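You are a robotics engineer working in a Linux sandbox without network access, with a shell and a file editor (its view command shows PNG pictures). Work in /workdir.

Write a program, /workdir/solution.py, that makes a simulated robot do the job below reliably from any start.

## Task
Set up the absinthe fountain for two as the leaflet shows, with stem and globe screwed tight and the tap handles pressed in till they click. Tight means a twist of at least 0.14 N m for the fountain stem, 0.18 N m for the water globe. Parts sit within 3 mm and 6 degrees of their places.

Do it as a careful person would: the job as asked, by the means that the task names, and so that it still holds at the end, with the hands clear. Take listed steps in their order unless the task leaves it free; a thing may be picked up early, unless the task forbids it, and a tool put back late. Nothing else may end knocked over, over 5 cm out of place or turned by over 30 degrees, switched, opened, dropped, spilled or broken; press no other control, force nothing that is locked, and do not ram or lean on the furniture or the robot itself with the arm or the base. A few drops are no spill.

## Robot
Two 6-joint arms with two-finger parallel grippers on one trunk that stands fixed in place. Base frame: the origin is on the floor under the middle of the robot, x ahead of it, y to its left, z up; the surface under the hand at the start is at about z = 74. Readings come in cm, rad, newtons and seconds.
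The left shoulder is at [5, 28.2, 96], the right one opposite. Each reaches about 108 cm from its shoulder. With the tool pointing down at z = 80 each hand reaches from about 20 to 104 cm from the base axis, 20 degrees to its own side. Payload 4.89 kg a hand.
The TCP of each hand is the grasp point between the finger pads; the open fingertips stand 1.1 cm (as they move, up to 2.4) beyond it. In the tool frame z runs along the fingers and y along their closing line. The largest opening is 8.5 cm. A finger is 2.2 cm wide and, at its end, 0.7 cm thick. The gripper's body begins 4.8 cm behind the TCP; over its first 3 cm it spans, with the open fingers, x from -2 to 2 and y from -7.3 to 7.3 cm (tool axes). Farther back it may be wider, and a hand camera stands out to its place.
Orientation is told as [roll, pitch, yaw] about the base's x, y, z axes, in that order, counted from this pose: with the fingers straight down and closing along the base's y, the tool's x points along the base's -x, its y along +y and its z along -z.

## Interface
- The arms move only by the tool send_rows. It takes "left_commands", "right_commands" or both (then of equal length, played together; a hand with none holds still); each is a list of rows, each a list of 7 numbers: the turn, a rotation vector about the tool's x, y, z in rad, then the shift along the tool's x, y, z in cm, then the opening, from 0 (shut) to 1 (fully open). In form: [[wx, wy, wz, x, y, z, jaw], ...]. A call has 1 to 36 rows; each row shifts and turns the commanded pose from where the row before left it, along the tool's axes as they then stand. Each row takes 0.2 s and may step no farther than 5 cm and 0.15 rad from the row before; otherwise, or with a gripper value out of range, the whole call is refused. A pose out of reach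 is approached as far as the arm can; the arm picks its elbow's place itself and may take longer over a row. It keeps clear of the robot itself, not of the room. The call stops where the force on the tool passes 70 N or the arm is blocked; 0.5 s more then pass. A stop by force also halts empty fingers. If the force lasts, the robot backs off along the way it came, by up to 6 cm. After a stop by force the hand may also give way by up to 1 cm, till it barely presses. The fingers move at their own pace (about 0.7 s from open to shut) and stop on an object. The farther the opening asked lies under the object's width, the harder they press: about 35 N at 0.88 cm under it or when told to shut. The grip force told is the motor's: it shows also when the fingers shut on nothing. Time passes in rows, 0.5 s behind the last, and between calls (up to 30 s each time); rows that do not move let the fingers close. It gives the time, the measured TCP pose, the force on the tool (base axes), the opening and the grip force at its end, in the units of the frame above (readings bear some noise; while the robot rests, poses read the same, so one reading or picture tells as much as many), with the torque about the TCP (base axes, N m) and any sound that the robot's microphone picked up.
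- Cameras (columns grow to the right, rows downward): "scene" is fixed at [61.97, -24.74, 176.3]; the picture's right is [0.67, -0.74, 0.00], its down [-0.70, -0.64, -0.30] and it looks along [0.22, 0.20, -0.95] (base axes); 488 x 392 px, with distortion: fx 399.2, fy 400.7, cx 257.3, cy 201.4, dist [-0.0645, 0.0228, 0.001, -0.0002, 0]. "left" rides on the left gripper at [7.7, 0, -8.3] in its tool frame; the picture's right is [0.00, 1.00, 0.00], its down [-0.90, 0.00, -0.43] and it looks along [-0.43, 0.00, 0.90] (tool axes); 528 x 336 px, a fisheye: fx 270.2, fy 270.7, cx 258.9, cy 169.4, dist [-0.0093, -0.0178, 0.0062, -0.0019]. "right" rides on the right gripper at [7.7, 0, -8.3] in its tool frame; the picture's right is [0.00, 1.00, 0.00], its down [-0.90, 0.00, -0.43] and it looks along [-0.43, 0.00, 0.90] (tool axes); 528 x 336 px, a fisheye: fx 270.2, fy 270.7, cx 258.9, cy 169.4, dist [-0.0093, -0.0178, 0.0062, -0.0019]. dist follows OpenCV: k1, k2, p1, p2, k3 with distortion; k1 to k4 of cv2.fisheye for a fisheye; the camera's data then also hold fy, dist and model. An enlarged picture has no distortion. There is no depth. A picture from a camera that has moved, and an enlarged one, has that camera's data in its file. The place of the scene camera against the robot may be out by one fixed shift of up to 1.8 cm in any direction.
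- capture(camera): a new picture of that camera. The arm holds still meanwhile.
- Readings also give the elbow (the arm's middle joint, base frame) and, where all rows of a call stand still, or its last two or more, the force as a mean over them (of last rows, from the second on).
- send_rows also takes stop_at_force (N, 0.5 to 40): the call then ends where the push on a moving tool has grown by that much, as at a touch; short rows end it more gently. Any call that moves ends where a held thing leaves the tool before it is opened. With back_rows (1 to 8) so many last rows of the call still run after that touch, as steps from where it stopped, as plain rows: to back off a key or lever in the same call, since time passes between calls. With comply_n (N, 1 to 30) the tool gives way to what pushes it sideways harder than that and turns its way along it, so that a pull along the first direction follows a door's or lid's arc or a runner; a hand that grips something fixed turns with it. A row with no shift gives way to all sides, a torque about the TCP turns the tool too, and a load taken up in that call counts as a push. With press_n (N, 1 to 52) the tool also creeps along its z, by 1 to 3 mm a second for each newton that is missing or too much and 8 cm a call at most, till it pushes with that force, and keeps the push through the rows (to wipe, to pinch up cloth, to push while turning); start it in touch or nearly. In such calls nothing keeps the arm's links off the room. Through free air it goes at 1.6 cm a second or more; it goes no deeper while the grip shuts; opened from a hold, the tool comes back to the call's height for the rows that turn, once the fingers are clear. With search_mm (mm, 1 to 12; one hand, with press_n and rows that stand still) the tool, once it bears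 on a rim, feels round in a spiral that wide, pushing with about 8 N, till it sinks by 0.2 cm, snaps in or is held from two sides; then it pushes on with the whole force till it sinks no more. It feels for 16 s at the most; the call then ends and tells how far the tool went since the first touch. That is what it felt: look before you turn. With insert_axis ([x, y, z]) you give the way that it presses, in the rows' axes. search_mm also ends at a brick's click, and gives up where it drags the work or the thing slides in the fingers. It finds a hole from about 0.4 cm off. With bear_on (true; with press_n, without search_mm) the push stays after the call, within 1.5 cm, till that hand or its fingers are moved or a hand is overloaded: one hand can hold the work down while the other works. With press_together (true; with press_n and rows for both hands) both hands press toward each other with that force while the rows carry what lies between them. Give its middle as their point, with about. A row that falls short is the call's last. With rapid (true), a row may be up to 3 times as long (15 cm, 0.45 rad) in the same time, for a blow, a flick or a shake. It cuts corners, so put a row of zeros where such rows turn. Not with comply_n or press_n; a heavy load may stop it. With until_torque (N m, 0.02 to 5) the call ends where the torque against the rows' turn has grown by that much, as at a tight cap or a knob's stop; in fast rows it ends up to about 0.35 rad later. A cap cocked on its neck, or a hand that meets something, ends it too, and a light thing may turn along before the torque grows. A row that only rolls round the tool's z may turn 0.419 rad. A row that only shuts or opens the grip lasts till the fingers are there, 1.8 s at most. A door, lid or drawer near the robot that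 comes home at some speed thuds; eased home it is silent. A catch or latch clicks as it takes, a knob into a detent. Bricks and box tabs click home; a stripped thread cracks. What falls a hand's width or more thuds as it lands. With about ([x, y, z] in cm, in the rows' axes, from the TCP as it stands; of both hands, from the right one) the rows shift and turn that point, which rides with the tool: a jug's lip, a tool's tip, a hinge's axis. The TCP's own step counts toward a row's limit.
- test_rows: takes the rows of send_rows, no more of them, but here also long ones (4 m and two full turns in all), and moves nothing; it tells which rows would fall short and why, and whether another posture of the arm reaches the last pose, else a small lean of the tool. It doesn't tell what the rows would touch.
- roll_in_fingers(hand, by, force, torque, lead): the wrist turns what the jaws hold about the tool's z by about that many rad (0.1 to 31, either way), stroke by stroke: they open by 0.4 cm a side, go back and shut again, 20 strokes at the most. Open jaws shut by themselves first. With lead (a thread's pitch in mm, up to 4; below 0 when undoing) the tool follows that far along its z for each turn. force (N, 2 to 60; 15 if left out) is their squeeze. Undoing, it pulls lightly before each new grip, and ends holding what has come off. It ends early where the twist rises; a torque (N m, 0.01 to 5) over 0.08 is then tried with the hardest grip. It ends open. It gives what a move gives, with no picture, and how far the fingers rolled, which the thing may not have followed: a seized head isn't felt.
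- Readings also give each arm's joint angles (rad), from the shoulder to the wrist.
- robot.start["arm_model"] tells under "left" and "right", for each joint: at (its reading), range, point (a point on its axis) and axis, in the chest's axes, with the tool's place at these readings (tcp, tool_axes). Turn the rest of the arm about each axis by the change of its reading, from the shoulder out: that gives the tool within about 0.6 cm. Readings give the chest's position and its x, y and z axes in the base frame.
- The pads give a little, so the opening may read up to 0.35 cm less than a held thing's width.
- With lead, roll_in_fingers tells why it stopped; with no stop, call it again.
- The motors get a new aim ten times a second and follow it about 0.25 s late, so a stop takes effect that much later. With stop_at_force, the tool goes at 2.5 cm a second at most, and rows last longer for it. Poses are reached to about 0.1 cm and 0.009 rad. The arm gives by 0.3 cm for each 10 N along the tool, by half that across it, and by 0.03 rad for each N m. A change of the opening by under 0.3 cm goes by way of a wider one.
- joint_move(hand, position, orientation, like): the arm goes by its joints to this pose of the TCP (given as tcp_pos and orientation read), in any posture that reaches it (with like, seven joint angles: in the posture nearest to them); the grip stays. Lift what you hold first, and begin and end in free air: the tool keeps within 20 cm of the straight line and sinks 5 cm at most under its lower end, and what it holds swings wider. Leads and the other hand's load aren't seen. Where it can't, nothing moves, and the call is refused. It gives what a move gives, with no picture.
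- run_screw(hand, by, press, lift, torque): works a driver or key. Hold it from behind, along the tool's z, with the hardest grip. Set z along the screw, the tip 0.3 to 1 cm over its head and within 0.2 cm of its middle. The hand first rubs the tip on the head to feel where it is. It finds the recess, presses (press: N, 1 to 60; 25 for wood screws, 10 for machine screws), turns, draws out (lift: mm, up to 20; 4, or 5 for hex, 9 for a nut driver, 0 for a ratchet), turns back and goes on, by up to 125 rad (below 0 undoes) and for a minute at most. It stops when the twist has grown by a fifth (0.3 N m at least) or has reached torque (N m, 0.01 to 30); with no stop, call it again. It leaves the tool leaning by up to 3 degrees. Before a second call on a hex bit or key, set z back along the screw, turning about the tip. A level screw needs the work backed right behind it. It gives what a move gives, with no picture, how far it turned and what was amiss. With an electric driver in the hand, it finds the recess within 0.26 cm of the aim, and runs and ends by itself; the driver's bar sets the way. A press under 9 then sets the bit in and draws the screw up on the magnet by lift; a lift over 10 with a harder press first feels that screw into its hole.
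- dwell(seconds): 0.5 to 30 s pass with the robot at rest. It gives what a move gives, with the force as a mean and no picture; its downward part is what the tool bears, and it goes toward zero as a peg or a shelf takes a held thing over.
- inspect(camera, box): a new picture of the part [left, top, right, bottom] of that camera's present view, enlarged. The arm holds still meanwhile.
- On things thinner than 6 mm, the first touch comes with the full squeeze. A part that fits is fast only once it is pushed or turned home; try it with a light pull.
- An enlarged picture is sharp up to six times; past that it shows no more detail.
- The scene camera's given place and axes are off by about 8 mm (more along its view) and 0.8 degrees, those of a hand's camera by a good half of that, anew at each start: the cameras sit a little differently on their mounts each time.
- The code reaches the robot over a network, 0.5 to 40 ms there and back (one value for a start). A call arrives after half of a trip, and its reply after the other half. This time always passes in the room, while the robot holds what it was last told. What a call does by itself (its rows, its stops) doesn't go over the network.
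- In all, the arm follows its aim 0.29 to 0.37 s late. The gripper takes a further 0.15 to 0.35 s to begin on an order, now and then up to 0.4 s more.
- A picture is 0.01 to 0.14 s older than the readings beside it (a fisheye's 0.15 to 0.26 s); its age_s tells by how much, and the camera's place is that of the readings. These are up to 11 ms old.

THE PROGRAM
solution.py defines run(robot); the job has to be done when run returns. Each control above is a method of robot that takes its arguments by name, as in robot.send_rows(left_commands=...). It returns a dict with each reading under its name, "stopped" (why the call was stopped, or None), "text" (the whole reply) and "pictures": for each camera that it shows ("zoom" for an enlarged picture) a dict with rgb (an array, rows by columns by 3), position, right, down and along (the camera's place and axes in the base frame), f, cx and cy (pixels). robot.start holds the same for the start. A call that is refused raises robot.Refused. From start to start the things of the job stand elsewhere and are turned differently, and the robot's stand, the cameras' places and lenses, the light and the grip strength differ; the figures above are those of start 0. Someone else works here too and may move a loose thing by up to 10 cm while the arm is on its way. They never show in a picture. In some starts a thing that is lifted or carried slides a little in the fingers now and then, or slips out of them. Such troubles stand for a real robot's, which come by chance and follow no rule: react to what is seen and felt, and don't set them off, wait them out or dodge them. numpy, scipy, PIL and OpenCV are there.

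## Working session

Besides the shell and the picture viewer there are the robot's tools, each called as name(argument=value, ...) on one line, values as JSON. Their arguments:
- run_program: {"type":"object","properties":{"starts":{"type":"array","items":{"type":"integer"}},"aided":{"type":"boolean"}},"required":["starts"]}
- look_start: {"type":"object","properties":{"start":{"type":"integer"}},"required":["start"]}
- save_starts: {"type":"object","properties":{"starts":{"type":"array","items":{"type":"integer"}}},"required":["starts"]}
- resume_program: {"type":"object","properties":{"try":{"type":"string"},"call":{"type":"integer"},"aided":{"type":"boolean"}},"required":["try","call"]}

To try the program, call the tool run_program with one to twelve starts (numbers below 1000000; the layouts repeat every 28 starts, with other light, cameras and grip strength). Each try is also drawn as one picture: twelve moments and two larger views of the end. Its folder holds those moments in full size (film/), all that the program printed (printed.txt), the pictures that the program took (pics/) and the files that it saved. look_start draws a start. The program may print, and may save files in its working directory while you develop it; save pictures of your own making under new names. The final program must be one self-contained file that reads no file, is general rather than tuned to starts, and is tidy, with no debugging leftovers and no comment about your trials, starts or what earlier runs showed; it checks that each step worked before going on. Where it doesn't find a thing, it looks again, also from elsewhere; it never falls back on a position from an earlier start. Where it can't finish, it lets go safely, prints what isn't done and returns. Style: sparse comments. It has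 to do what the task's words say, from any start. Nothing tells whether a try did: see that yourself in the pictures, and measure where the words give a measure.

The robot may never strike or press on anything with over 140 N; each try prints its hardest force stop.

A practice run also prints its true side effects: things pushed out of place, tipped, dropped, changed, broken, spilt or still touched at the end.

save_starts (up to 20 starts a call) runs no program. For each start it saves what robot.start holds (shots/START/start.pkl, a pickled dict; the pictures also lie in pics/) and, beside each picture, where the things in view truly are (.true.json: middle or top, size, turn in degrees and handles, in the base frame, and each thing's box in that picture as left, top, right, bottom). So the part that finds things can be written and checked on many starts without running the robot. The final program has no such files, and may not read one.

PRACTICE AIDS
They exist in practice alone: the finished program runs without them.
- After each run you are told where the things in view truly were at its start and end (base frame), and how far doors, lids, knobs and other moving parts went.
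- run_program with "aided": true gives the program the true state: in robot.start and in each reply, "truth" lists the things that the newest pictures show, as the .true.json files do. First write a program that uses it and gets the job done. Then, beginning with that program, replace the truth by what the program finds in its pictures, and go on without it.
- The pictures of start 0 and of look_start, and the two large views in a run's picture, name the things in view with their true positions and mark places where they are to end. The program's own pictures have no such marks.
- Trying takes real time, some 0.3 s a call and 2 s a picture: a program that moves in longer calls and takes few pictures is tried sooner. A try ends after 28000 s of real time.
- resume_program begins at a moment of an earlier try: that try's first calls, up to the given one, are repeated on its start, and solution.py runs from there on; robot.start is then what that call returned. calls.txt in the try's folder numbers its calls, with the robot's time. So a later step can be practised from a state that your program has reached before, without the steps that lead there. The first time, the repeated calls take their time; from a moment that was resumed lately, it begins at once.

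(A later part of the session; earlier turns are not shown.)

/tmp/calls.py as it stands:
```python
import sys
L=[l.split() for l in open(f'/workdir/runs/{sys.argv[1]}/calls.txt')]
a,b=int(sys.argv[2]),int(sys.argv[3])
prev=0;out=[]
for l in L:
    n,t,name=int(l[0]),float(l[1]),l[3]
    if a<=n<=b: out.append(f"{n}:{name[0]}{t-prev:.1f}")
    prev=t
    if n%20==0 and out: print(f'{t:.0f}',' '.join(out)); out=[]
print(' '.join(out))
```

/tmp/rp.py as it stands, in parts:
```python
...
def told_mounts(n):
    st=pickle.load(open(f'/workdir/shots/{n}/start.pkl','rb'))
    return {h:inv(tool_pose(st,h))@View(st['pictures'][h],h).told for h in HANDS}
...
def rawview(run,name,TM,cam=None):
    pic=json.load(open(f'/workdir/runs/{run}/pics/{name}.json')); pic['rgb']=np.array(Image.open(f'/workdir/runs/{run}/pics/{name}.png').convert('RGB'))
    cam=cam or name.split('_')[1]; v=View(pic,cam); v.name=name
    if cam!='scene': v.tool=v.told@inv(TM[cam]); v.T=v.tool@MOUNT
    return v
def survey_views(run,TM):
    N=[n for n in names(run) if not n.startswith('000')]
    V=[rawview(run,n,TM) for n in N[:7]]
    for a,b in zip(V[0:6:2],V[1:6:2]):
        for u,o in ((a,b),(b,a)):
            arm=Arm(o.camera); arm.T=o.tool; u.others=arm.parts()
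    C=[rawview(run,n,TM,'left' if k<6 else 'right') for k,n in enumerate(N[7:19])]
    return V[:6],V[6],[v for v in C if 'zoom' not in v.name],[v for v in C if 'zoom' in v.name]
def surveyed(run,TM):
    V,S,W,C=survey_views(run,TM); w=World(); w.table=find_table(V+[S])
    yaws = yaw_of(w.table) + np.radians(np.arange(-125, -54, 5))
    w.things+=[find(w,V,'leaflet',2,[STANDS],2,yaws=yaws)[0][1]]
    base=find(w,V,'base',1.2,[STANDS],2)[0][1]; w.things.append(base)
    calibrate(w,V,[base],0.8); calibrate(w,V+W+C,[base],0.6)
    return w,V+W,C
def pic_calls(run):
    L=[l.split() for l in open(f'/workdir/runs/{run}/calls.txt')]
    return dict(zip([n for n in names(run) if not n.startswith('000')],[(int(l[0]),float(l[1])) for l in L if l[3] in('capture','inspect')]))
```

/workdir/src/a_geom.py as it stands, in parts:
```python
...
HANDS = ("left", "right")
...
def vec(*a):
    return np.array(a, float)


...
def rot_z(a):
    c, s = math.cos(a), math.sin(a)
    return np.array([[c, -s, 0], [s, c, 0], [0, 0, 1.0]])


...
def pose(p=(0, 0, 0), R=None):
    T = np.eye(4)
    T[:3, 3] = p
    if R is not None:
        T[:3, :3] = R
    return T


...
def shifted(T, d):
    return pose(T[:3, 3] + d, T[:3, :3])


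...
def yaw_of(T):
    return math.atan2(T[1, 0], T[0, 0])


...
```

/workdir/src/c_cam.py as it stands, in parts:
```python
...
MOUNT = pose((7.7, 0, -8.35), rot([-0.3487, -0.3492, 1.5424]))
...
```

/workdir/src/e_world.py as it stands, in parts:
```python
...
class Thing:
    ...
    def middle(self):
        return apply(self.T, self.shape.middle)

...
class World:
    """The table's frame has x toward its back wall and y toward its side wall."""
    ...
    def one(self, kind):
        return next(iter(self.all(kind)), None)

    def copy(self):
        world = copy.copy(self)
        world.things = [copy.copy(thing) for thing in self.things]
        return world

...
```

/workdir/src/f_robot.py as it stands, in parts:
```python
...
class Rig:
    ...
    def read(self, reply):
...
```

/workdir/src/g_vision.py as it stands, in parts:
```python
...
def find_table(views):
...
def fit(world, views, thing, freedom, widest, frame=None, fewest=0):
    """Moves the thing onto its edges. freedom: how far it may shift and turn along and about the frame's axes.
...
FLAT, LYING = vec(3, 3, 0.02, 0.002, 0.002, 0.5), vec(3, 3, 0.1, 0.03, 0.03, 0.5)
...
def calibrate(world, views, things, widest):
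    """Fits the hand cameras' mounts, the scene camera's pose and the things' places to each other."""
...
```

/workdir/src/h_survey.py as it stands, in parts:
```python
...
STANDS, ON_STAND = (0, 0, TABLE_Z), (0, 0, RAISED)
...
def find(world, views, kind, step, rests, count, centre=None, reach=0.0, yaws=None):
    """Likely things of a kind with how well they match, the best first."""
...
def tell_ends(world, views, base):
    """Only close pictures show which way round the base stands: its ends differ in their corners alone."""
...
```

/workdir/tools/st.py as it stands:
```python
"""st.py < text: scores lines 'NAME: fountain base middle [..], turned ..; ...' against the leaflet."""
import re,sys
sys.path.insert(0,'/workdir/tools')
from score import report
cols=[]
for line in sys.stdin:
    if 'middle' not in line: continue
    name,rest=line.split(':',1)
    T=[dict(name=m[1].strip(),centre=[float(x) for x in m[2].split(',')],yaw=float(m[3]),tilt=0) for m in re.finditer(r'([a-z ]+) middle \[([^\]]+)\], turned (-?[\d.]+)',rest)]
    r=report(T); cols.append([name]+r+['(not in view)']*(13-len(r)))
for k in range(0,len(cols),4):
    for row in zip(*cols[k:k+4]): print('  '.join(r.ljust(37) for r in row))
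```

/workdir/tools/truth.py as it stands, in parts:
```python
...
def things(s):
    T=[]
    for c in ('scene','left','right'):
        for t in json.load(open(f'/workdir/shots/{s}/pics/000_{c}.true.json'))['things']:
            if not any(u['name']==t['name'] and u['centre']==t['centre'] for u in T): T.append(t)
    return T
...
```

resume_program(try="028_start45", call=396, aided=true)

```text
start 45: the program ran to its end; ended at 1248 s after 127 calls; force stops 0; side effects: none; picture: runs/031_start45/film.png
truly, at the start (base frame, cm): fountain base middle [83.0, 3.0, 76.6], turned -90.0 degrees; tap crossbar middle [66.3, 9.8, 75.1], turned -51.0 degrees; ice basket middle [62.6, -5.2, 75.9], turned 125.0 degrees; fountain lid middle [72.2, -7.8, 76.0], turned -8.0 degrees; absinthe glass middle [92.2, -28.3, 79.3], turned 18.0 degrees; slotted spoon middle [65.8, -23.9, 75.3], turned -101.0 degrees; sugar cube middle [91.3, -19.1, 74.8], turned 128.0 degrees; absinthe glass middle [82.8, -23.6, 79.3], turned -50.0 degrees; slotted spoon middle [72.5, -25.1, 75.3], turned -101.0 degrees; sugar cube middle [92.3, 0.0, 74.8], turned -136.0 degrees; fountain stem middle [77.1, 29.4, 84.3], turned 11.0 degrees; tap handle middle [66.9, 47.3, 75.9], turned -166.0 degrees; tap handle middle [74.3, 40.7, 75.9], turned 162.0 degrees; water globe middle [102.9, 28.1, 79.0], turned 97.0 degrees; spoon rest middle [69.1, -24.8, 74.6], turned -101.0 degrees; drying block middle [63.8, 31.0, 75.0], turned -90.0 degrees
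truly, at the end (base frame, cm): fountain base middle [82.9, 3.0, 76.6], turned -90.0 degrees; tap crossbar middle [82.9, 2.9, 94.1], turned -90.0 degrees; ice basket middle [62.6, -5.2, 75.9], turned 125.0 degrees; fountain lid middle [72.2, -7.8, 76.0], turned -8.0 degrees; absinthe glass middle [92.2, -28.3, 79.3], turned 18.0 degrees; slotted spoon middle [65.8, -23.9, 75.3], turned -101.0 degrees; sugar cube middle [91.3, -19.1, 74.8], turned 128.0 degrees; absinthe glass middle [82.8, -23.6, 79.3], turned -50.0 degrees; slotted spoon middle [72.5, -25.1, 75.3], turned -101.0 degrees; sugar cube middle [63.0, 3.0, 74.8], turned 90.0 degrees; fountain stem middle [82.9, 3.0, 87.2], turned 26.0 degrees; tap handle middle [82.9, 9.3, 95.5], turned 90.0 degrees; tap handle middle [82.9, -3.5, 95.5], turned -90.0 degrees; water globe middle [82.9, 3.0, 102.0], turned 132.0 degrees
{'base0': -90.0, 'crossbar1': -87.0, 'stem10': 29.0, 'handle11': (93.0, [82.6, 9.3, 95.5]), 'handle12': (-87.0, [83.3, -3.5, 95.5]), 'globe13': 137.0}
{'base0': -90.0, 'crossbar1': -90.0, 'stem10': 26.0, 'handle11': (90.0, [82.9, 9.3, 95.5]), 'handle12': (-90.0, [82.9, -3.5, 95.5]), 'globe13': 132.0} [(True, True, False), (True, False, False), (True, True, False), (True, True, False), (False, np.True_, False)] [ 4.01662867e-19 -2.86371767e-19 -1.72359247e-01]
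{'base0': -90.0, 'crossbar1': -90.0, 'stem10': 26.0, 'handle11': (90.0, [82.9, 9.3, 95.5]), 'handle12': (-90.0, [82.9, -3.5, 95.5]), 'globe13': 132.0} [(True, True, False), (True, False, False), (True, True, False), (True, True, False), (np.True_, np.True_, False)] [-0.04844181 -0.01491658 -0.03182869]
```

```bash
cd /workdir; grep -v " fit " runs/031_start45/dbg.txt | grep -v "  \. " | cut -c1-170
```

```text
[6 922s] > check_base
[8 922s] > doubt
[8 922s] < DOUBT sugar [92.3, 0.0, 74.8] err [1.04, 19.14, -0.01] yaw 7 tilt 0.0/0
[8 922s] > search
[83 1169s] < FOUND sugar [63.0, 3.0, 74.8] err [-0.01, 0.05, 0.02] yaw 0 tilt 0.0/0
[83 1169s] > look_again
[84 1173s] > watch
[85 1177s] < watch True
[85 1177s] > check
[87 1177s] < CHECK bar seen True done False miss [-0.03, -0.07, 0.05] [-0.2, -0.7, 2.9]
[89 1185s] > square_bar
[89 1185s] PLAN globe left pitch 38  hold 0 False at [82.8, 2.9, 102.1] wall 182 cpu 14
[94 1195s] > wind
[96 1196s] NUDGE -1.9 0.21 {'base': -90.0, 'crossbar': -88.0, 'stem': 27.0, 'globe': 135.0}
[98 1197s] NUDGE -1.9 0.22 {'base': -90.0, 'crossbar': -90.0, 'stem': 25.0, 'globe': 133.0}
[100 1198s] NUDGE -1.9 0.39 {'base': -90.0, 'crossbar': -90.0, 'stem': 25.0, 'globe': 131.0}
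[100 1198s] > watch
[101 1202s] < watch True
[101 1202s] > check
[103 1202s] < CHECK bar seen True done True miss [0.0, 0.0, 0.0] [-0.0, 0.0, -0.5]
[103 1202s] > wind
[105 1203s] NUDGE 1.3 -0.27 {'base': -90.0, 'crossbar': -90.0, 'stem': 26.0, 'globe': 132.0}
[105 1203s] > let_go
[109 1216s] > look_again
[110 1220s] > watch
[111 1224s] < watch True
[111 1224s] > check
[113 1224s] < CHECK bar seen True done True miss [0.0, 0.0, 0.0] [0.0, -0.0, -0.2]
[118 1232s] > check_base
[120 1232s] > look_again
[121 1236s] > watch
[122 1240s] < watch True
[122 1240s] > check
[124 1240s] < CHECK globe seen True done True miss [0.0, 0.0, 0.0] [0.0, 0.0, 0.0]
```

```bash
cd /workdir; export OMP_NUM_THREADS=1; cat > /tmp/b5.py <<'E'
exec(open('/tmp/rp.py').read())
TM=told_mounts(0)
for run in sys.argv[1:]:
    V,S,W,C=survey_views(run,TM); w=World(); w.table=find_table(V+[S])
    yaws = yaw_of(w.table) + np.radians(np.arange(-125, -54, 5))
    w.things+=[find(w,V,'leaflet',2,[STANDS],2,yaws=yaws)[0][1]]
    base=find(w,V,'base',1.2,[STANDS],2)[0][1]; w.things.append(base); T0=base.T
    for flip in (0,math.pi):
        for a in w.arms.values(): a.mount=MOUNT
        for v in V+W+C: v.T=v.tool@MOUNT
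        base.T=T0@pose(R=rot_z(flip))
        calibrate(w,V,[base],0.8); calibrate(w,V+W+C,[base],0.6); y0=math.degrees(yaw_of(base.T)); m0=w.arms['left'].mount[:3,3].copy()
        tell_ends(w,C,base); calibrate(w,V+W+C,[base],0.15)
        print(run,round(y0,1),'->',round(math.degrees(yaw_of(base.T)),1),base.middle().round(2),m0,w.arms['left'].mount[:3,3],w.arms['right'].mount[:3,3],round(fit(w,C,base,FLAT,0.1),3),flush=True)
E
(timeout 500 python /tmp/b5.py 028_start88 028_start25 028_start26 > /tmp/o1 2>&1 &) ; timeout 500 python /tmp/b5.py 028_start45 028_start43 028_start27; sleep 3; cat /tmp/o1
```

```text
028_start45 -89.9 -> -89.9 [83.03  3.02 76.58] [ 7.843 -0.353 -9.742] [ 7.84  -0.352 -9.745] [ 7.92  -0.3   -8.699] 0.725
028_start45 90.1 -> -89.9 [83.03  3.01 76.58] [ 7.825 -0.297 -9.732] [ 7.842 -0.354 -9.742] [ 7.919 -0.301 -8.699] 0.725
028_start43 -90.0 -> -90.1 [82.98 -2.1  76.55] [ 7.861  0.073 -8.553] [ 7.85   0.085 -8.529] [ 7.804 -0.305 -8.199] 0.736
028_start43 90.0 -> -90.0 [82.98 -2.1  76.55] [ 7.849  0.151 -8.52 ] [ 7.85   0.084 -8.527] [ 7.802 -0.305 -8.199] 0.736
028_start27 92.8 -> 92.8 [92.14  3.29 76.58] [ 8.161 -0.124 -8.621] [ 8.164 -0.126 -8.633] [ 9.014 -0.264 -9.658] 0.699
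028_start27 -87.3 -> 92.8 [92.14  3.29 76.58] [ 8.189 -0.205 -8.635] [ 8.163 -0.125 -8.633] [ 9.015 -0.262 -9.657] 0.699
028_start88 -0.0 -> -180.0 [82.95 -7.93 76.66] [ 7.845  0.123 -7.921] [ 7.895  0.087 -7.88 ] [ 7.605 -0.187 -8.775] 0.713
028_start88 -180.0 -> -180.0 [82.95 -7.93 76.66] [ 7.882  0.096 -7.863] [ 7.889  0.089 -7.885] [ 7.602 -0.187 -8.781] 0.713
028_start25 -88.0 -> -88.0 [84.11 16.55 76.56] [ 7.519 -0.308 -8.802] [ 7.52  -0.311 -8.805] [ 7.289 -0.022 -8.49 ] 0.734
028_start25 92.1 -> -87.9 [84.11 16.55 76.56] [ 7.524 -0.226 -8.801] [ 7.52  -0.315 -8.805] [ 7.296 -0.023 -8.487] 0.734
028_start26 95.2 -> 95.3 [90.24  3.05 76.63] [ 7.982 -0.452 -8.376] [ 7.982 -0.456 -8.391] [ 8.028 -0.028 -8.414] 0.707
028_start26 -84.8 -> 95.2 [90.24  3.05 76.63] [ 8.03  -0.521 -8.359] [ 7.982 -0.454 -8.39 ] [ 8.029 -0.026 -8.409] 0.707
```

```bash
cd /workdir; export OMP_NUM_THREADS=1; cat src/*.py > solution.py; python -m py_compile solution.py; awk 'length>120' solution.py; python -m pyflakes solution.py 2>&1 | head; md5sum solution.py; rm -rf /tmp/src_bak_1720; cp -r src /tmp/src_bak_1720; timeout 200 python tools/fake.py 1 3 | tail
```

```text
python3.13: No module named pyflakes
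d86a2b805402904d5bd75ee6638b0f0c  solution.py
== 1
The fountain is set up.
  ste:L38 a135 bar:L38 han:L30 han:L22 glo:L46 a135 bas:L22 lid:L22 gla:L46 gla:R62 spo:L38h1 spo:L38h1 sug:R56f sug:L40
  sim 956s calls 309 pics 183 cpu 15s {'plan_move': 7} OK 
== 3
The fountain is set up.
  ste:L38 a135 bar:R38 han:R22 han:L22 glo:L54 a135 bas:R22 lid:R22 gla:R46 gla:R46 spo:R38 spo:R38 sug:R44 sug:L44
  sim 950s calls 311 pics 183 cpu 16s {'plan_move': 8} OK 
```

run_program(starts=[116,73,46,47,49,50])

```text
start 116: the program ran to its end; ended at 1796 s after 869 calls; force stops 0; side effects: none; picture: runs/032_start116/film.png
truly, at the start (base frame, cm): fountain base middle [83.0, -8.0, 76.6], turned -180.0 degrees; tap crossbar middle [92.9, 5.8, 75.1], turned 159.0 degrees; ice basket middle [75.4, 4.6, 75.9], turned -22.0 degrees; fountain lid middle [72.2, -19.8, 76.0], turned -71.0 degrees; absinthe glass middle [62.6, -11.8, 79.3], turned -1.0 degrees; slotted spoon middle [62.6, 12.8, 75.3], turned 171.0 degrees; sugar cube middle [84.6, -18.3, 74.8], turned 102.0 degrees; absinthe glass middle [48.7, -10.1, 79.3], turned -154.0 degrees; slotted spoon middle [61.5, 6.1, 75.3], turned 171.0 degrees; sugar cube middle [80.1, -20.6, 74.8], turned 131.0 degrees; fountain stem middle [106.5, -10.4, 84.3], turned -89.0 degrees; tap handle middle [96.5, 14.5, 75.9], turned 149.0 degrees; tap handle middle [86.7, 14.2, 75.9], turned -32.0 degrees; water globe middle [104.6, -29.7, 80.7], turned 85.0 degrees; spoon rest middle [61.8, 9.5, 74.6], turned 171.0 degrees; leaflet middle [75.9, -37.2, 87.3], turned 178.0 degrees
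truly, at the end (base frame, cm): fountain base middle [81.6, -5.5, 76.6], turned 180.0 degrees; tap crossbar middle [81.6, -5.6, 94.1], turned -180.0 degrees; ice basket middle [81.6, -5.4, 107.7], turned -16.0 degrees; fountain lid middle [81.6, -5.4, 110.9], turned 167.0 degrees; absinthe glass middle [91.2, -5.6, 81.1], turned -23.0 degrees; slotted spoon middle [72.0, -2.8, 86.5], turned 90.0 degrees; sugar cube middle [91.2, -5.6, 87.4], turned 90.0 degrees; absinthe glass middle [71.9, -5.4, 81.1], turned 144.0 degrees; slotted spoon middle [91.2, -2.9, 86.5], turned 90.0 degrees; sugar cube middle [71.9, -5.5, 87.4], turned 179.0 degrees; fountain stem middle [81.6, -5.5, 87.2], turned -19.0 degrees; tap handle middle [88.0, -5.6, 95.5], turned 178.0 degrees; tap handle middle [75.2, -5.6, 95.5], turned 1.0 degrees; water globe middle [81.6, -5.5, 102.0], turned -161.0 degrees
At the stem: the stem slipped out of the fingers
At the stem: the stem is no longer at its place
At the handle: the handle slipped out of the fingers
At the basket: the basket slipped out of the fingers
At the spoon: the spoon slipped out of the fingers
The fountain is set up.

start 73: the program ran to its end; ended at 1437 s after 721 calls; force stops 0; side effects: none; picture: runs/032_start73/film.png
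truly, at the start (base frame, cm): fountain base middle [83.0, 3.0, 76.6], turned -90.0 degrees; tap crossbar middle [66.3, 9.8, 75.1], turned -51.0 degrees; ice basket middle [62.6, -5.2, 75.9], turned 125.0 degrees; fountain lid middle [72.2, -7.8, 76.0], turned -8.0 degrees; absinthe glass middle [92.2, -28.3, 79.3], turned 18.0 degrees; slotted spoon middle [65.8, -23.9, 75.3], turned -101.0 degrees; sugar cube middle [91.3, -19.1, 74.8], turned 128.0 degrees; absinthe glass middle [82.8, -23.6, 79.3], turned -50.0 degrees; slotted spoon middle [72.5, -25.1, 75.3], turned -101.0 degrees; sugar cube middle [92.3, 0.0, 74.8], turned -136.0 degrees; fountain stem middle [77.1, 29.4, 84.3], turned 11.0 degrees; tap handle middle [66.9, 47.3, 75.9], turned -166.0 degrees; tap handle middle [74.3, 40.7, 75.9], turned 162.0 degrees; water globe middle [102.9, 28.1, 79.0], turned 97.0 degrees; drying block middle [63.8, 31.0, 75.0], turned -90.0 degrees; spoon rest middle [69.1, -24.8, 74.6], turned -101.0 degrees
truly, at the end (base frame, cm): fountain base middle [83.0, 3.0, 76.6], turned -91.0 degrees; tap crossbar middle [83.0, 3.0, 94.1], turned -91.0 degrees; ice basket middle [83.1, 3.0, 107.7], turned 68.0 degrees; fountain lid middle [83.1, 2.9, 110.9], turned -42.0 degrees; absinthe glass middle [83.3, 12.7, 81.1], turned 9.0 degrees; slotted spoon middle [80.6, 12.7, 86.5], turned 179.0 degrees; sugar cube middle [82.8, -6.6, 87.4], turned 180.0 degrees; absinthe glass middle [82.9, -6.7, 81.1], turned 11.0 degrees; slotted spoon middle [80.2, -6.6, 86.5], turned 179.0 degrees; sugar cube middle [83.3, 12.6, 87.4], turned -2.0 degrees; fountain stem middle [83.0, 3.0, 87.2], turned 27.0 degrees; tap handle middle [83.1, 9.4, 95.5], turned 89.0 degrees; tap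 handle middle [82.9, -3.4, 95.5], turned 88.0 degrees; water globe middle [83.0, 3.0, 102.0], turned 104.0 degrees
At the sugar: the sugar was not between the fingers as planned
The fountain is set up.

start 46: the program ran to its end; ended at 1227 s after 613 calls; force stops 0; side effects: none; picture: runs/032_start46/film.png
truly, at the start (base frame, cm): fountain base middle [87.3, -2.9, 76.6], turned -92.0 degrees; tap crossbar middle [70.0, 3.8, 75.1], turned 108.0 degrees; ice basket middle [62.8, -14.0, 75.9], turned -97.0 degrees; fountain lid middle [71.2, -14.8, 76.0], turned -104.0 degrees; absinthe glass middle [81.6, -23.5, 79.3], turned -43.0 degrees; slotted spoon middle [64.3, -27.5, 75.3], turned -98.0 degrees; sugar cube middle [98.7, -25.8, 74.8], turned -154.0 degrees; absinthe glass middle [86.9, -33.6, 79.3], turned 30.0 degrees; slotted spoon middle [71.0, -28.5, 75.3], turned -98.0 degrees; sugar cube middle [88.3, -23.3, 74.8], turned 51.0 degrees; fountain stem middle [83.5, 21.1, 84.3], turned 23.0 degrees; tap handle middle [72.4, 25.7, 75.9], turned -118.0 degrees; tap handle middle [69.7, 17.8, 75.9], turned 115.0 degrees; water globe middle [90.0, 32.9, 80.7], turned -80.0 degrees; spoon rest middle [67.6, -28.3, 74.6], turned -98.0 degrees; drying block middle [63.8, 26.0, 75.0], turned -90.0 degrees
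truly, at the end (base frame, cm): fountain base middle [87.3, -3.0, 76.6], turned -93.0 degrees; tap crossbar middle [87.3, -3.1, 94.1], turned 88.0 degrees; ice basket middle [87.3, -2.9, 107.7], turned -70.0 degrees; fountain lid middle [87.3, -3.0, 110.9], turned -82.0 degrees; absinthe glass middle [87.8, 6.6, 81.1], turned -44.0 degrees; slotted spoon middle [84.2, -12.6, 86.5], turned 178.0 degrees; sugar cube middle [86.7, -12.7, 87.4], turned -91.0 degrees; absinthe glass middle [86.9, -12.8, 81.1], turned 56.0 degrees; slotted spoon middle [85.0, 6.8, 86.5], turned 178.0 degrees; sugar cube middle [87.7, 6.6, 87.4], turned -3.0 degrees; fountain stem middle [87.3, -3.0, 87.2], turned 93.0 degrees; tap handle middle [87.1, -9.5, 95.5], turned -94.0 degrees; tap handle middle [87.5, 3.3, 95.5], turned -91.0 degrees; water globe middle [87.3, -3.0, 102.0], turned -62.0 degrees; back bar lamp switch rocker middle [67.0, 58.5, 119.3], turned to 7.0 degrees (shut -7.0, open 7.0)
truly, parts that move: back bar lamp switch rocker turns from -7 (shut) to 7 (open) degrees: 7 at the start, 7 to 7 on the way, 7 at the end
The fountain is set up.

start 47: the program ran to its end; ended at 1177 s after 611 calls; force stops 0; side effects: none; picture: runs/032_start47/film.png
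truly, at the start (base frame, cm): fountain base middle [81.9, -0.1, 76.6], turned -86.0 degrees; tap crossbar middle [63.2, 4.9, 75.1], turned 76.0 degrees; ice basket middle [68.2, -13.1, 75.9], turned 134.0 degrees; fountain lid middle [95.9, -13.6, 76.0], turned 35.0 degrees; absinthe glass middle [82.3, -26.7, 79.3], turned -120.0 degrees; slotted spoon middle [64.1, -27.5, 75.3], turned -81.0 degrees; sugar cube middle [92.4, 5.5, 74.8], turned 6.0 degrees; absinthe glass middle [94.7, -29.0, 79.3], turned -121.0 degrees; slotted spoon middle [70.8, -26.5, 75.3], turned -81.0 degrees; sugar cube middle [81.0, -19.4, 74.8], turned -145.0 degrees; fountain stem middle [75.8, 24.5, 84.3], turned 29.0 degrees; tap handle middle [62.4, 33.5, 75.9], turned -1.0 degrees; tap handle middle [71.7, 15.5, 75.9], turned 172.0 degrees; water globe middle [85.8, 33.5, 81.9], turned 88.0 degrees; drying block middle [63.8, 26.0, 75.0], turned -90.0 degrees; spoon rest middle [67.5, -27.3, 74.6], turned -81.0 degrees
truly, at the end (base frame, cm): fountain base middle [81.9, -0.3, 76.6], turned -86.0 degrees; tap crossbar middle [81.9, -0.3, 94.1], turned 95.0 degrees; ice basket middle [81.8, -0.3, 107.7], turned 81.0 degrees; fountain lid middle [81.8, -0.3, 110.9], turned 19.0 degrees; absinthe glass middle [82.6, -10.0, 81.1], turned -57.0 degrees; slotted spoon middle [78.6, 9.2, 86.5], turned -176.0 degrees; sugar cube middle [81.1, 9.4, 87.4], turned 4.0 degrees; absinthe glass middle [81.2, 9.3, 81.1], turned -145.0 degrees; slotted spoon middle [79.9, -10.0, 86.5], turned -176.0 degrees; sugar cube middle [82.5, -9.8, 87.4], turned -85.0 degrees; fountain stem middle [81.9, -0.3, 87.2], turned 33.0 degrees; tap handle middle [81.3, 6.1, 95.5], turned -85.0 degrees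; tap handle middle [82.5, -6.7, 95.5], turned -85.0 degrees; water globe middle [81.9, -0.3, 102.0], turned 109.0 degrees; back bar lamp switch rocker middle [67.0, 58.5, 119.3], turned to 7.0 degrees (shut -7.0, open 7.0)
truly, parts that move: back bar lamp switch rocker turns from -7 (shut) to 7 (open) degrees: 7 at the start, 7 to 7 on the way, 7 at the end
At the sugar: there is no free way for the left arm
The fountain is set up.

start 49: the program ran to its end; ended at 1395 s after 670 calls; force stops 0; side effects: none; picture: runs/032_start49/film.png
truly, at the start (base frame, cm): fountain base middle [84.4, 11.7, 76.6], turned -87.0 degrees; tap crossbar middle [63.9, 16.6, 75.1], turned 116.0 degrees; ice basket middle [62.8, -3.2, 75.9], turned -9.0 degrees; fountain lid middle [72.2, -5.3, 76.0], turned -90.0 degrees; absinthe glass middle [95.7, -8.9, 79.3], turned 79.0 degrees; slotted spoon middle [70.1, -22.8, 75.3], turned -110.0 degrees; sugar cube middle [95.1, 3.0, 74.8], turned -45.0 degrees; absinthe glass middle [91.9, -18.6, 79.3], turned 79.0 degrees; slotted spoon middle [76.5, -25.0, 75.3], turned -110.0 degrees; sugar cube middle [84.7, -10.3, 74.8], turned 44.0 degrees; fountain stem middle [83.4, 35.5, 84.3], turned 2.0 degrees; tap handle middle [70.0, 38.7, 75.9], turned 129.0 degrees; tap handle middle [73.7, 12.3, 75.9], turned 24.0 degrees; water globe middle [99.8, 39.2, 81.9], turned 132.0 degrees; drying block middle [63.8, 36.0, 75.0], turned -90.0 degrees; spoon rest middle [73.2, -24.1, 74.6], turned -110.0 degrees
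truly, at the end (base frame, cm): fountain base middle [84.3, 11.7, 76.6], turned -87.0 degrees; tap crossbar middle [84.3, 11.7, 94.1], turned 93.0 degrees; ice basket middle [84.3, 11.7, 107.7], turned -83.0 degrees; fountain lid middle [84.3, 11.7, 110.9], turned -124.0 degrees; absinthe glass middle [84.9, 2.0, 81.1], turned 127.0 degrees; slotted spoon middle [82.2, 2.0, 86.5], turned -177.0 degrees; sugar cube middle [83.8, 21.3, 87.4], turned 1.0 degrees; absinthe glass middle [83.8, 21.3, 81.1], turned 79.0 degrees; slotted spoon middle [81.1, 21.2, 86.5], turned -177.0 degrees; sugar cube middle [84.8, 2.2, 87.4], turned 89.0 degrees; fountain stem middle [84.3, 11.7, 87.2], turned 23.0 degrees; tap handle middle [83.9, 18.0, 95.5], turned -86.0 degrees; tap handle middle [84.7, 5.3, 95.5], turned -85.0 degrees; water globe middle [84.3, 11.7, 102.0], turned 159.0 degrees
At the sugar: the sugar was not between the fingers as planned
The fountain is set up.

start 50: the program ran to its end; ended at 1185 s after 581 calls; force stops 0; side effects: none; picture: runs/032_start50/film.png
truly, at the start (base frame, cm): fountain base middle [83.0, -2.0, 76.6], turned -90.0 degrees; tap crossbar middle [69.7, 5.6, 75.1], turned 86.0 degrees; ice basket middle [64.0, -11.6, 75.9], turned 104.0 degrees; fountain lid middle [72.8, -12.7, 76.0], turned -13.0 degrees; absinthe glass middle [89.5, -23.0, 79.3], turned -162.0 degrees; slotted spoon middle [63.0, -26.4, 75.3], turned -89.0 degrees; sugar cube middle [93.6, -12.2, 74.8], turned -116.0 degrees; absinthe glass middle [87.2, -35.0, 79.3], turned 103.0 degrees; slotted spoon middle [69.8, -26.3, 75.3], turned -89.0 degrees; sugar cube middle [85.5, -43.3, 74.8], turned 87.0 degrees; fountain stem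 middle [80.8, 23.0, 84.3], turned -7.0 degrees; tap handle middle [74.5, 40.8, 75.9], turned 176.0 degrees; tap handle middle [70.3, 32.5, 75.9], turned -118.0 degrees; water globe middle [101.4, 16.2, 80.7], turned -171.0 degrees; drying block middle [63.8, 26.0, 75.0], turned -90.0 degrees; spoon rest middle [66.4, -26.6, 74.6], turned -89.0 degrees
truly, at the end (base frame, cm): fountain base middle [83.0, -2.1, 76.6], turned -90.0 degrees; tap crossbar middle [83.0, -2.1, 94.1], turned 89.0 degrees; ice basket middle [83.0, -2.1, 107.7], turned 65.0 degrees; fountain lid middle [83.0, -2.0, 110.9], turned -20.0 degrees; absinthe glass middle [83.1, 7.6, 81.1], turned 170.0 degrees; slotted spoon middle [80.3, -11.8, 86.5], turned 180.0 degrees; sugar cube middle [83.1, 7.7, 87.4], turned -180.0 degrees; absinthe glass middle [82.9, -11.8, 81.1], turned 137.0 degrees; slotted spoon middle [80.4, 7.6, 86.5], turned -179.0 degrees; sugar cube middle [82.8, -11.7, 87.4], turned -179.0 degrees; fountain stem middle [83.0, -2.1, 87.2], turned 33.0 degrees; tap handle middle [82.9, -8.5, 95.5], turned 89.0 degrees; tap handle middle [83.0, 4.3, 95.5], turned 90.0 degrees; water globe middle [83.0, -2.1, 102.0], turned -156.0 degrees; back bar lamp switch rocker middle [67.0, 58.5, 119.3], turned to 7.0 degrees (shut -7.0, open 7.0)
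truly, parts that move: back bar lamp switch rocker turns from -7 (shut) to 7 (open) degrees: 7 at the start, 7 to 7 on the way, 7 at the end
The fountain is set up.
```

```bash
cd /workdir; python tools/st.py <<'E'
116: fountain base middle [81.6, -5.5, 76.6], turned 180.0 degrees; tap crossbar middle [81.6, -5.6, 94.1], turned -180.0 degrees; ice basket middle [81.6, -5.4, 107.7], turned -16.0 degrees; fountain lid middle [81.6, -5.4, 110.9], turned 167.0 degrees; absinthe glass middle [91.2, -5.6, 81.1], turned -23.0 degrees; slotted spoon middle [72.0, -2.8, 86.5], turned 90.0 degrees; sugar cube middle [91.2, -5.6, 87.4], turned 90.0 degrees; absinthe glass middle [71.9, -5.4, 81.1], turned 144.0 degrees; slotted spoon middle [91.2, -2.9, 86.5], turned 90.0 degrees; sugar cube middle [71.9, -5.5, 87.4], turned 179.0 degrees; fountain stem middle [81.6, -5.5, 87.2], turned -19.0 degrees; tap handle middle [88.0, -5.6, 95.5], turned 178.0 degrees; tap handle middle [75.2, -5.6, 95.5], turned 1.0 degrees; water globe middle [81.6, -5.5, 102.0], turned -161.0 degrees
73: fountain base middle [83.0, 3.0, 76.6], turned -91.0 degrees; tap crossbar middle [83.0, 3.0, 94.1], turned -91.0 degrees; ice basket middle [83.1, 3.0, 107.7], turned 68.0 degrees; fountain lid middle [83.1, 2.9, 110.9], turned -42.0 degrees; absinthe glass middle [83.3, 12.7, 81.1], turned 9.0 degrees; slotted spoon middle [80.6, 12.7, 86.5], turned 179.0 degrees; sugar cube middle [82.8, -6.6, 87.4], turned 180.0 degrees; absinthe glass middle [82.9, -6.7, 81.1], turned 11.0 degrees; slotted spoon middle [80.2, -6.6, 86.5], turned 179.0 degrees; sugar cube middle [83.3, 12.6, 87.4], turned -2.0 degrees; fountain stem middle [83.0, 3.0, 87.2], turned 27.0 degrees; tap handle middle [83.1, 9.4, 95.5],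 turned 89.0 degrees; tap handle middle [82.9, -3.4, 95.5], turned 88.0 degrees; water globe middle [83.0, 3.0, 102.0], turned 104.0 degrees
46: fountain base middle [87.3, -3.0, 76.6], turned -93.0 degrees; tap crossbar middle [87.3, -3.1, 94.1], turned 88.0 degrees; ice basket middle [87.3, -2.9, 107.7], turned -70.0 degrees; fountain lid middle [87.3, -3.0, 110.9], turned -82.0 degrees; absinthe glass middle [87.8, 6.6, 81.1], turned -44.0 degrees; slotted spoon middle [84.2, -12.6, 86.5], turned 178.0 degrees; sugar cube middle [86.7, -12.7, 87.4], turned -91.0 degrees; absinthe glass middle [86.9, -12.8, 81.1], turned 56.0 degrees; slotted spoon middle [85.0, 6.8, 86.5], turned 178.0 degrees; sugar cube middle [87.7, 6.6, 87.4], turned -3.0 degrees; fountain stem middle [87.3, -3.0, 87.2], turned 93.0 degrees; tap handle middle [87.1, -9.5, 95.5], turned -94.0 degrees; tap handle middle [87.5, 3.3, 95.5], turned -91.0 degrees; water globe middle [87.3, -3.0, 102.0], turned -62.0 degrees
47: fountain base middle [81.9, -0.3, 76.6], turned -86.0 degrees; tap crossbar middle [81.9, -0.3, 94.1], turned 95.0 degrees; ice basket middle [81.8, -0.3, 107.7], turned 81.0 degrees; fountain lid middle [81.8, -0.3, 110.9], turned 19.0 degrees; absinthe glass middle [82.6, -10.0, 81.1], turned -57.0 degrees; slotted spoon middle [78.6, 9.2, 86.5], turned -176.0 degrees; sugar cube middle [81.1, 9.4, 87.4], turned 4.0 degrees; absinthe glass middle [81.2, 9.3, 81.1], turned -145.0 degrees; slotted spoon middle [79.9, -10.0, 86.5], turned -176.0 degrees; sugar cube middle [82.5, -9.8, 87.4], turned -85.0 degrees; fountain stem middle [81.9, -0.3, 87.2], turned 33.0 degrees; tap handle middle [81.3, 6.1, 95.5], turned -85.0 degrees; tap handle middle [82.5, -6.7, 95.5], turned -85.0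 degrees; water globe middle [81.9, -0.3, 102.0], turned 109.0 degrees
49: fountain base middle [84.3, 11.7, 76.6], turned -87.0 degrees; tap crossbar middle [84.3, 11.7, 94.1], turned 93.0 degrees; ice basket middle [84.3, 11.7, 107.7], turned -83.0 degrees; fountain lid middle [84.3, 11.7, 110.9], turned -124.0 degrees; absinthe glass middle [84.9, 2.0, 81.1], turned 127.0 degrees; slotted spoon middle [82.2, 2.0, 86.5], turned -177.0 degrees; sugar cube middle [83.8, 21.3, 87.4], turned 1.0 degrees; absinthe glass middle [83.8, 21.3, 81.1], turned 79.0 degrees; slotted spoon middle [81.1, 21.2, 86.5], turned -177.0 degrees; sugar cube middle [84.8, 2.2, 87.4], turned 89.0 degrees; fountain stem middle [84.3, 11.7, 87.2], turned 23.0 degrees; tap handle middle [83.9, 18.0, 95.5], turned -86.0 degrees; tap handle middle [84.7, 5.3, 95.5], turned -85.0 degrees; water globe middle [84.3, 11.7, 102.0], turned 159.0 degrees
50: fountain base middle [83.0, -2.1, 76.6], turned -90.0 degrees; tap crossbar middle [83.0, -2.1, 94.1], turned 89.0 degrees; ice basket middle [83.0, -2.1, 107.7], turned 65.0 degrees; fountain lid middle [83.0, -2.0, 110.9], turned -20.0 degrees; absinthe glass middle [83.1, 7.6, 81.1], turned 170.0 degrees; slotted spoon middle [80.3, -11.8, 86.5], turned 180.0 degrees; sugar cube middle [83.1, 7.7, 87.4], turned -180.0 degrees; absinthe glass middle [82.9, -11.8, 81.1], turned 137.0 degrees; slotted spoon middle [80.4, 7.6, 86.5], turned -179.0 degrees; sugar cube middle [82.8, -11.7, 87.4], turned -179.0 degrees; fountain stem middle [83.0, -2.1, 87.2], turned 33.0 degrees; tap handle middle [82.9, -8.5, 95.5], turned 89.0 degrees; tap handle middle [83.0, 4.3, 95.5], turned 90.0 degrees; water globe middle [83.0, -2.1, 102.0], turned -156.0 degrees
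E
cat /tmp/show.sh
```

```text
116                                    73                                     46                                     47                                   
stem    0.00  0.00  0.00 |0.00    0 0  stem    0.00  0.00  0.00 |0.00    0 0  stem    0.00  0.00  0.00 |0.00    0 0  stem    0.00  0.00  0.00 |0.00    0 0
crossb -0.00  0.10  0.00 |0.10    0 0  crossb  0.00  0.00  0.00 |0.00    0 0  crossb  0.10  0.01  0.00 |0.10    1 0  crossb  0.00  0.00  0.00 |0.00    1 0
handle -0.00  0.10  0.00 |0.10   -2 0  handle -0.00 -0.01  0.00 |0.01    0 0  handle  0.10 -0.13  0.00 |0.16    2 0  handle -0.03 -0.15  0.00 |0.15    1 0
handle -0.00  0.10  0.00 |0.10    1 0  handle  0.00  0.01  0.00 |0.01   -1 0  handle  0.10  0.14  0.00 |0.17   -1 0  handle  0.03  0.15  0.00 |0.15    1 0
globe   0.00  0.00  0.00 |0.00    0 0  globe   0.00  0.00  0.00 |0.00    0 0  globe   0.00  0.00  0.00 |0.00    0 0  globe   0.00  0.00  0.00 |0.00    0 0
basket  0.00 -0.10  0.00 |0.10    0 0  basket -0.00  0.10  0.00 |0.10    0 0  basket -0.10 -0.01  0.00 |0.10    0 0  basket -0.01 -0.10  0.00 |0.10    0 0
lid     0.00 -0.10  0.00 |0.10    0 0  lid     0.10  0.10  0.00 |0.14    0 0  lid     0.00  0.00  0.00 |0.00    0 0  lid    -0.01 -0.10  0.00 |0.10    0 0
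glass   0.10  0.10  0.00 |0.14    0 0  glass  -0.00  0.13  0.00 |0.13    0 0  glass   0.09 -0.00  0.00 |0.09    0 0  glass   0.07 -0.03  0.00 |0.08    0 0
glass  -0.00 -0.10  0.00 |0.10    0 0  glass   0.00  0.07  0.00 |0.07    0 0  glass   0.11  0.11  0.00 |0.16    0 0  glass   0.03  0.02  0.00 |0.03    0 0
spoon   0.10  0.05  0.00 |0.11    0 0  spoon   0.04  0.08  0.00 |0.09    0 0  spoon   0.03 -0.16  0.00 |0.16    1 0  spoon  -0.01  0.02  0.00 |0.02    0 0
spoon  -0.10 -0.05  0.00 |0.11    0 0  spoon  -0.05  0.02  0.00 |0.06    0 0  spoon   0.05  0.06  0.00 |0.07    1 0  spoon  -0.16 -0.02  0.00 |0.16    0 0
cube    0.10  0.10  0.00 |0.14    0 0  cube    0.10  0.13  0.00 |0.16   -1 0  cube    0.09 -0.10  0.00 |0.14    0 0  cube   -0.03 -0.12  0.00 |0.13    0 0
cube   -0.00  0.00  0.00 |0.00   -1 0  cube   -0.10 -0.03  0.00 |0.10    1 0  cube    0.02 -0.09  0.00 |0.09    2 0  cube   -0.18 -0.06  0.00 |0.19    1 0
49                                     50                                   
stem    0.00  0.00  0.00 |0.00    0 0  stem    0.00  0.00  0.00 |0.00    0 0
crossb  0.00  0.00  0.00 |0.00    0 0  crossb  0.00  0.00  0.00 |0.00   -1 0
handle  0.09 -0.07  0.00 |0.11    1 0  handle  0.00  0.00  0.00 |0.00    0 0
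handle  0.01  0.06  0.00 |0.07    2 0  handle  0.00 -0.10  0.00 |0.10   -1 0
globe   0.00  0.00  0.00 |0.00    0 0  globe   0.00  0.00  0.00 |0.00    0 0
basket  0.00  0.00  0.00 |0.00    0 0  basket  0.00  0.00  0.00 |0.00    0 0
lid     0.00  0.00  0.00 |0.00    0 0  lid    -0.10  0.00  0.00 |0.10    0 0
glass   0.09  0.00  0.00 |0.09    0 0  glass   0.00  0.10  0.00 |0.10    0 0
glass   0.02  0.09  0.00 |0.09    0 0  glass   0.00 -0.10  0.00 |0.10    0 0
spoon   0.05 -0.05  0.00 |0.07    0 0  spoon   0.00  0.05  0.00 |0.05    1 0
spoon  -0.12  0.05  0.00 |0.13    0 0  spoon   0.00 -0.05  0.00 |0.05    0 0
cube    0.09  0.00  0.00 |0.09   -2 0  cube   -0.10  0.10  0.00 |0.14    0 0
cube   -0.19  0.00  0.00 |0.19   -4 0  cube   -0.10 -0.20  0.00 |0.22    1 0
#!/bin/bash
# show.sh RUN_startN from to [f]
D=/workdir/runs/$1/dbg.txt
(if [ -z "$4" ]; then grep -v "\] fit " $D; else cat $D; fi) | awk -v a=$2 -v b=$3 '{n=substr($1,2)+0; if(n>=a&&n<=b) print}' | sed 's/stopped in row/S/; s/ (\(left\|right\) hand)://; s/the force on the tool changed by as much as was asked.*heard/.. heard/; s/the force on the tool changed.*//; s/the commanded pose.*heard/.. heard/; s/the commanded pose.*//; s/{.stop_at_force.: \([0-9.]*\)}/f\1/; s/{.until_torque.: \([0-9.]*\)}/t\1/; s/, / /g; s/  */ /g' | cut -c1-${W:-170}
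```

View /workdir/runs/032_start116/film.png

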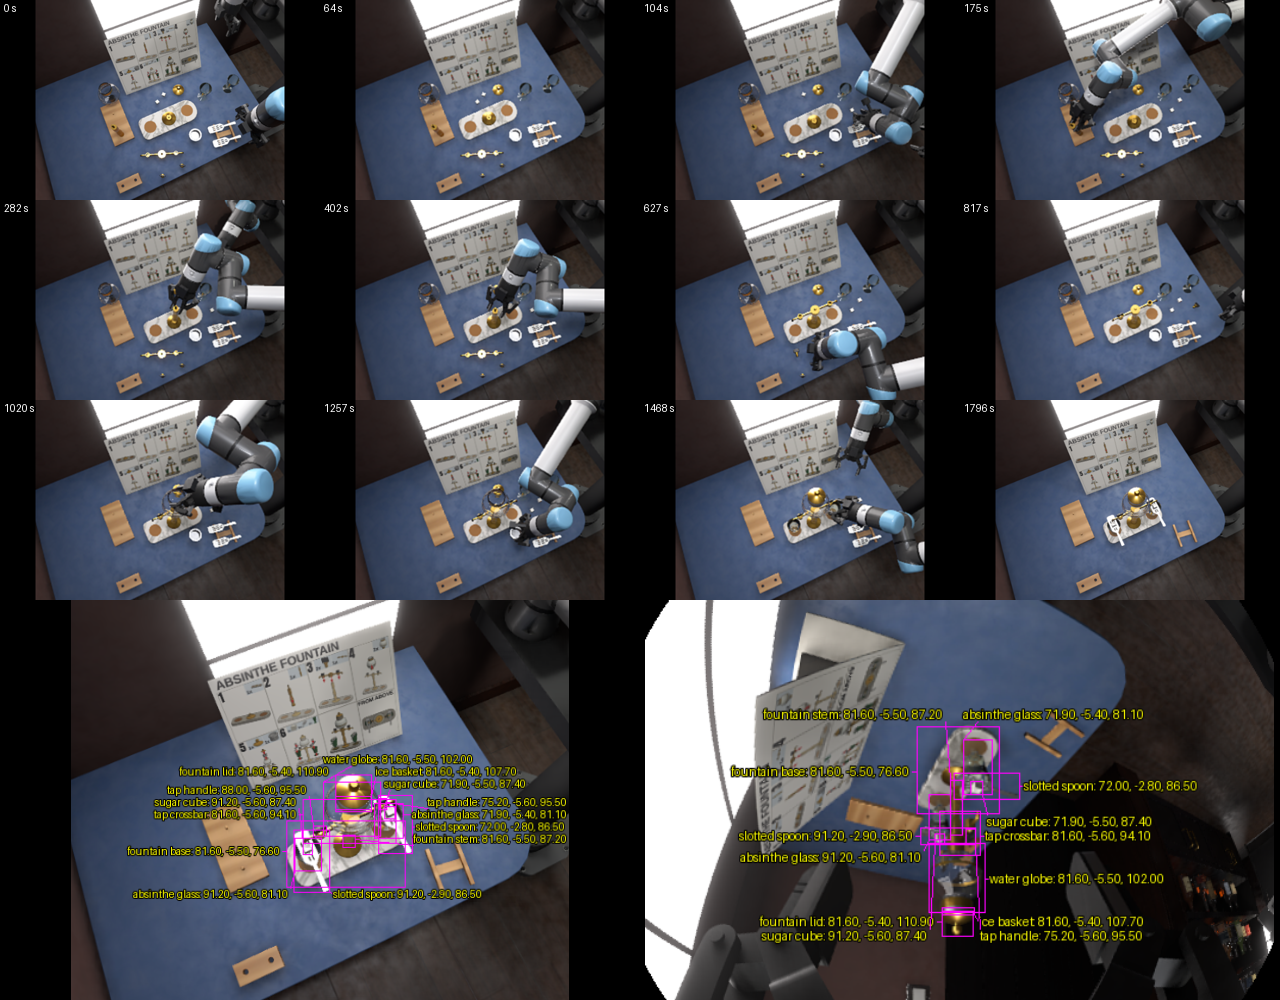

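```bash
cd /workdir; export OMP_NUM_THREADS=1; cat > /tmp/b6.py <<'E'
exec(open('/tmp/rp.py').read())
run=sys.argv[1]; TM=told_mounts(0); w,_,_=surveyed(run,TM); base=w.one('base'); PC=pic_calls(run); N=list(PC); T0=base.T
for k,(a,b) in enumerate(zip(N,N[1:])):
    if k>18 and 'left' in a and 'right' in b and 'zoom' in N[k+2] and PC[a][1]<900:
        V=[rawview(run,n,TM,h) for n,h in zip(N[k:k+4],HANDS*2)]
        for v in V: v.T=v.tool@w.arms[v.camera].mount
        out=[]
        for d in ((0,0,0),(-1.4,2.5,0)):
            base.T=shifted(T0,vec(*d)); out.append((round(float(fit(w,V[2:],base,FLAT,0.4)),2),base.middle().round(2).tolist()))
        print(a,PC[a],max(out),flush=True)
print([(n,c) for n,c in PC.items() if 150<c[1]<520])
E
timeout 300 python /tmp/b6.py 032_start116; python /tmp/calls.py 032_start116 60 260; ls runs/032_start116/film
```

```text
040_left (34, 64.4) (0.59, [83.05, -7.97, 76.62])
070_left (56, 114.3) (0.58, [81.53, -5.41, 76.62])
096_left (77, 159.8) (0.57, [81.51, -5.41, 76.62])
113_left (91, 185.8) (0.55, [81.53, -5.4, 76.62])
131_left (107, 219.9) (0.53, [81.52, -5.44, 76.62])
250_left (212, 492.7) (0.52, [81.61, -5.51, 76.62])
261_left (222, 510.1) (0.54, [81.63, -5.49, 76.62])
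294_left (253, 566.0) (0.52, [81.63, -5.49, 76.62])
310_left (268, 592.0) (0.53, [81.62, -5.5, 76.62])
363_left (318, 700.7) (0.49, [81.58, -5.48, 76.62])
388_left (342, 749.4) (0.54, [81.62, -5.47, 76.62])
411_left (364, 798.4) (0.53, [81.57, -5.45, 76.62])
457_left (408, 898.2) (0.52, [81.63, -5.49, 76.62])
[('096_left', (77, 159.8)), ('097_right', (78, 159.8)), ('098_zoom', (79, 159.9)), ('099_zoom', (80, 159.9)), ('102_zoom', (82, 165.6)), ('113_left', (91, 185.8)), ('114_right', (92, 185.8)), ('115_zoom', (93, 185.9)), ('116_zoom', (94, 185.9)), ('119_left', (97, 194.5)), ('120_right', (98, 194.6)), ('127_left', (103, 211.5)), ('128_right', (104, 211.6)), ('131_left', (107, 219.9)), ('132_right', (108, 219.9)), ('133_zoom', (109, 220.0)), ('134_zoom', (110, 220.0)), ('137_right', (112, 223.5)), ('139_right', (114, 227.2)), ('143_left', (117, 235.8)), ('145_left', (119, 238.0)), ('148_zoom', (122, 246.8)), ('151_zoom', (124, 250.5)), ('155_zoom', (127, 264.1)), ('163_left', (134, 282.0)), ('164_zoom', (135, 282.0)), ('170_left', (141, 288.8)), ('171_zoom', (142, 288.8)), ('250_left', (212, 492.7)), ('251_right', (213, 492.8)), ('252_zoom', (214, 492.8)), ('253_zoom', (215, 492.9)), ('257_left', (218, 501.5)), ('258_right', (219, 501.5)), ('261_left', (222, 510.1)), ('262_right', (223, 510.1)), ('263_zoom', (224, 510.2)), ('264_zoom', (225, 510.2)), ('266_zoom', (227, 516.0))]
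121 60:s6.7
160 61:i0.1 62:s3.9 63:s1.2 64:s1.3 65:s2.5 66:s4.7 67:s3.9 68:i0.0 69:i0.1 70:s1.7 71:s4.1 72:s1.3 73:s3.9 74:s3.8 75:s4.5 76:s1.7 77:c0.0 78:c0.0 79:i0.1 80:i0.0
203 81:s5.7 82:i0.0 83:s3.9 84:s1.3 85:s1.4 86:s2.5 87:s3.7 88:d1.2 89:s4.3 90:s1.9 91:c0.0 92:c0.0 93:i0.1 94:i0.0 95:s4.1 96:s4.5 97:c0.0 98:c0.1 99:s4.2 100:s4.5
242 101:s4.1 102:s4.1 103:c0.0 104:c0.1 105:s4.4 106:s3.9 107:c0.0 108:c0.0 109:i0.1 110:i0.0 111:s3.5 112:c0.0 113:s3.7 114:c0.0 115:s4.5 116:s4.1 117:c0.0 118:s2.1 119:c0.1 120:s3.8
289 121:s5.0 122:i0.0 123:s3.7 124:i0.0 125:s4.9 126:s8.6 127:i0.1 128:s3.7 129:s1.2 130:s1.5 131:s2.4 132:s4.3 133:s4.7 134:c0.1 135:i0.0 136:s1.7 137:s1.2 138:s1.3 139:s1.2 140:s1.3
339 141:c0.1 142:i0.0 143:s1.4 144:s1.3 145:s1.3 146:s1.3 147:s1.2 148:s3.2 149:s1.3 150:s1.4 151:s4.9 152:s7.5 153:s2.1 154:s4.9 155:s1.4 156:s7.5 157:s1.7 158:s4.8 159:s1.3 160:s1.5
412 161:s7.4 162:s1.9 163:s4.9 164:s1.2 165:s1.5 166:s7.5 167:s1.4 168:s4.9 169:s1.5 170:s7.4 171:s1.7 172:s4.9 173:s1.2 174:s1.5 175:s7.5 176:s1.9 177:s4.8 178:s1.5 179:s7.5 180:s1.4
475 181:s4.9 182:s1.5 183:s7.4 184:s1.7 185:s4.9 186:s1.3 187:s1.4 188:s7.5 189:s2.3 190:s4.9 191:s1.4 192:s7.5 193:s1.7 194:s4.9 195:s1.2 196:s1.5 197:s4.0 198:s0.9 199:s0.9 200:s0.8
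506 201:s0.9 202:s0.9 203:s0.8 204:s0.9 205:s0.9 206:s0.8 207:s0.9 208:s1.7 209:s4.0 210:s4.5 211:s1.5 212:c0.0 213:c0.1 214:i0.0 215:i0.1 216:s4.0 217:s4.5 218:c0.1 219:c0.0 220:s4.1
538 221:s4.5 222:c0.0 223:c0.0 224:i0.1 225:i0.0 226:s5.8 227:i0.0 228:s4.0 229:s1.2 230:s1.3 231:s1.3 232:s2.4 233:s4.5 234:s3.3 235:c0.1 236:i0.0 237:s1.8 238:s1.3 239:s1.2 240:c0.1
576 241:i0.0 242:s1.4 243:s1.3 244:s7.8 245:s2.0 246:s1.3 247:s4.1 248:i0.0 249:i0.1 250:s3.4 251:s4.6 252:s1.5 253:c0.0 254:c0.1 255:i0.0 256:i0.1 257:s5.1 258:i0.1 259:s3.9 260:s1.2

00_0s.png
01_64s.png
02_104s.png
03_175s.png
04_282s.png
05_402s.png
06_627s.png
07_817s.png
08_1020s.png
09_1257s.png
10_1468s.png
11_1796s.png
```

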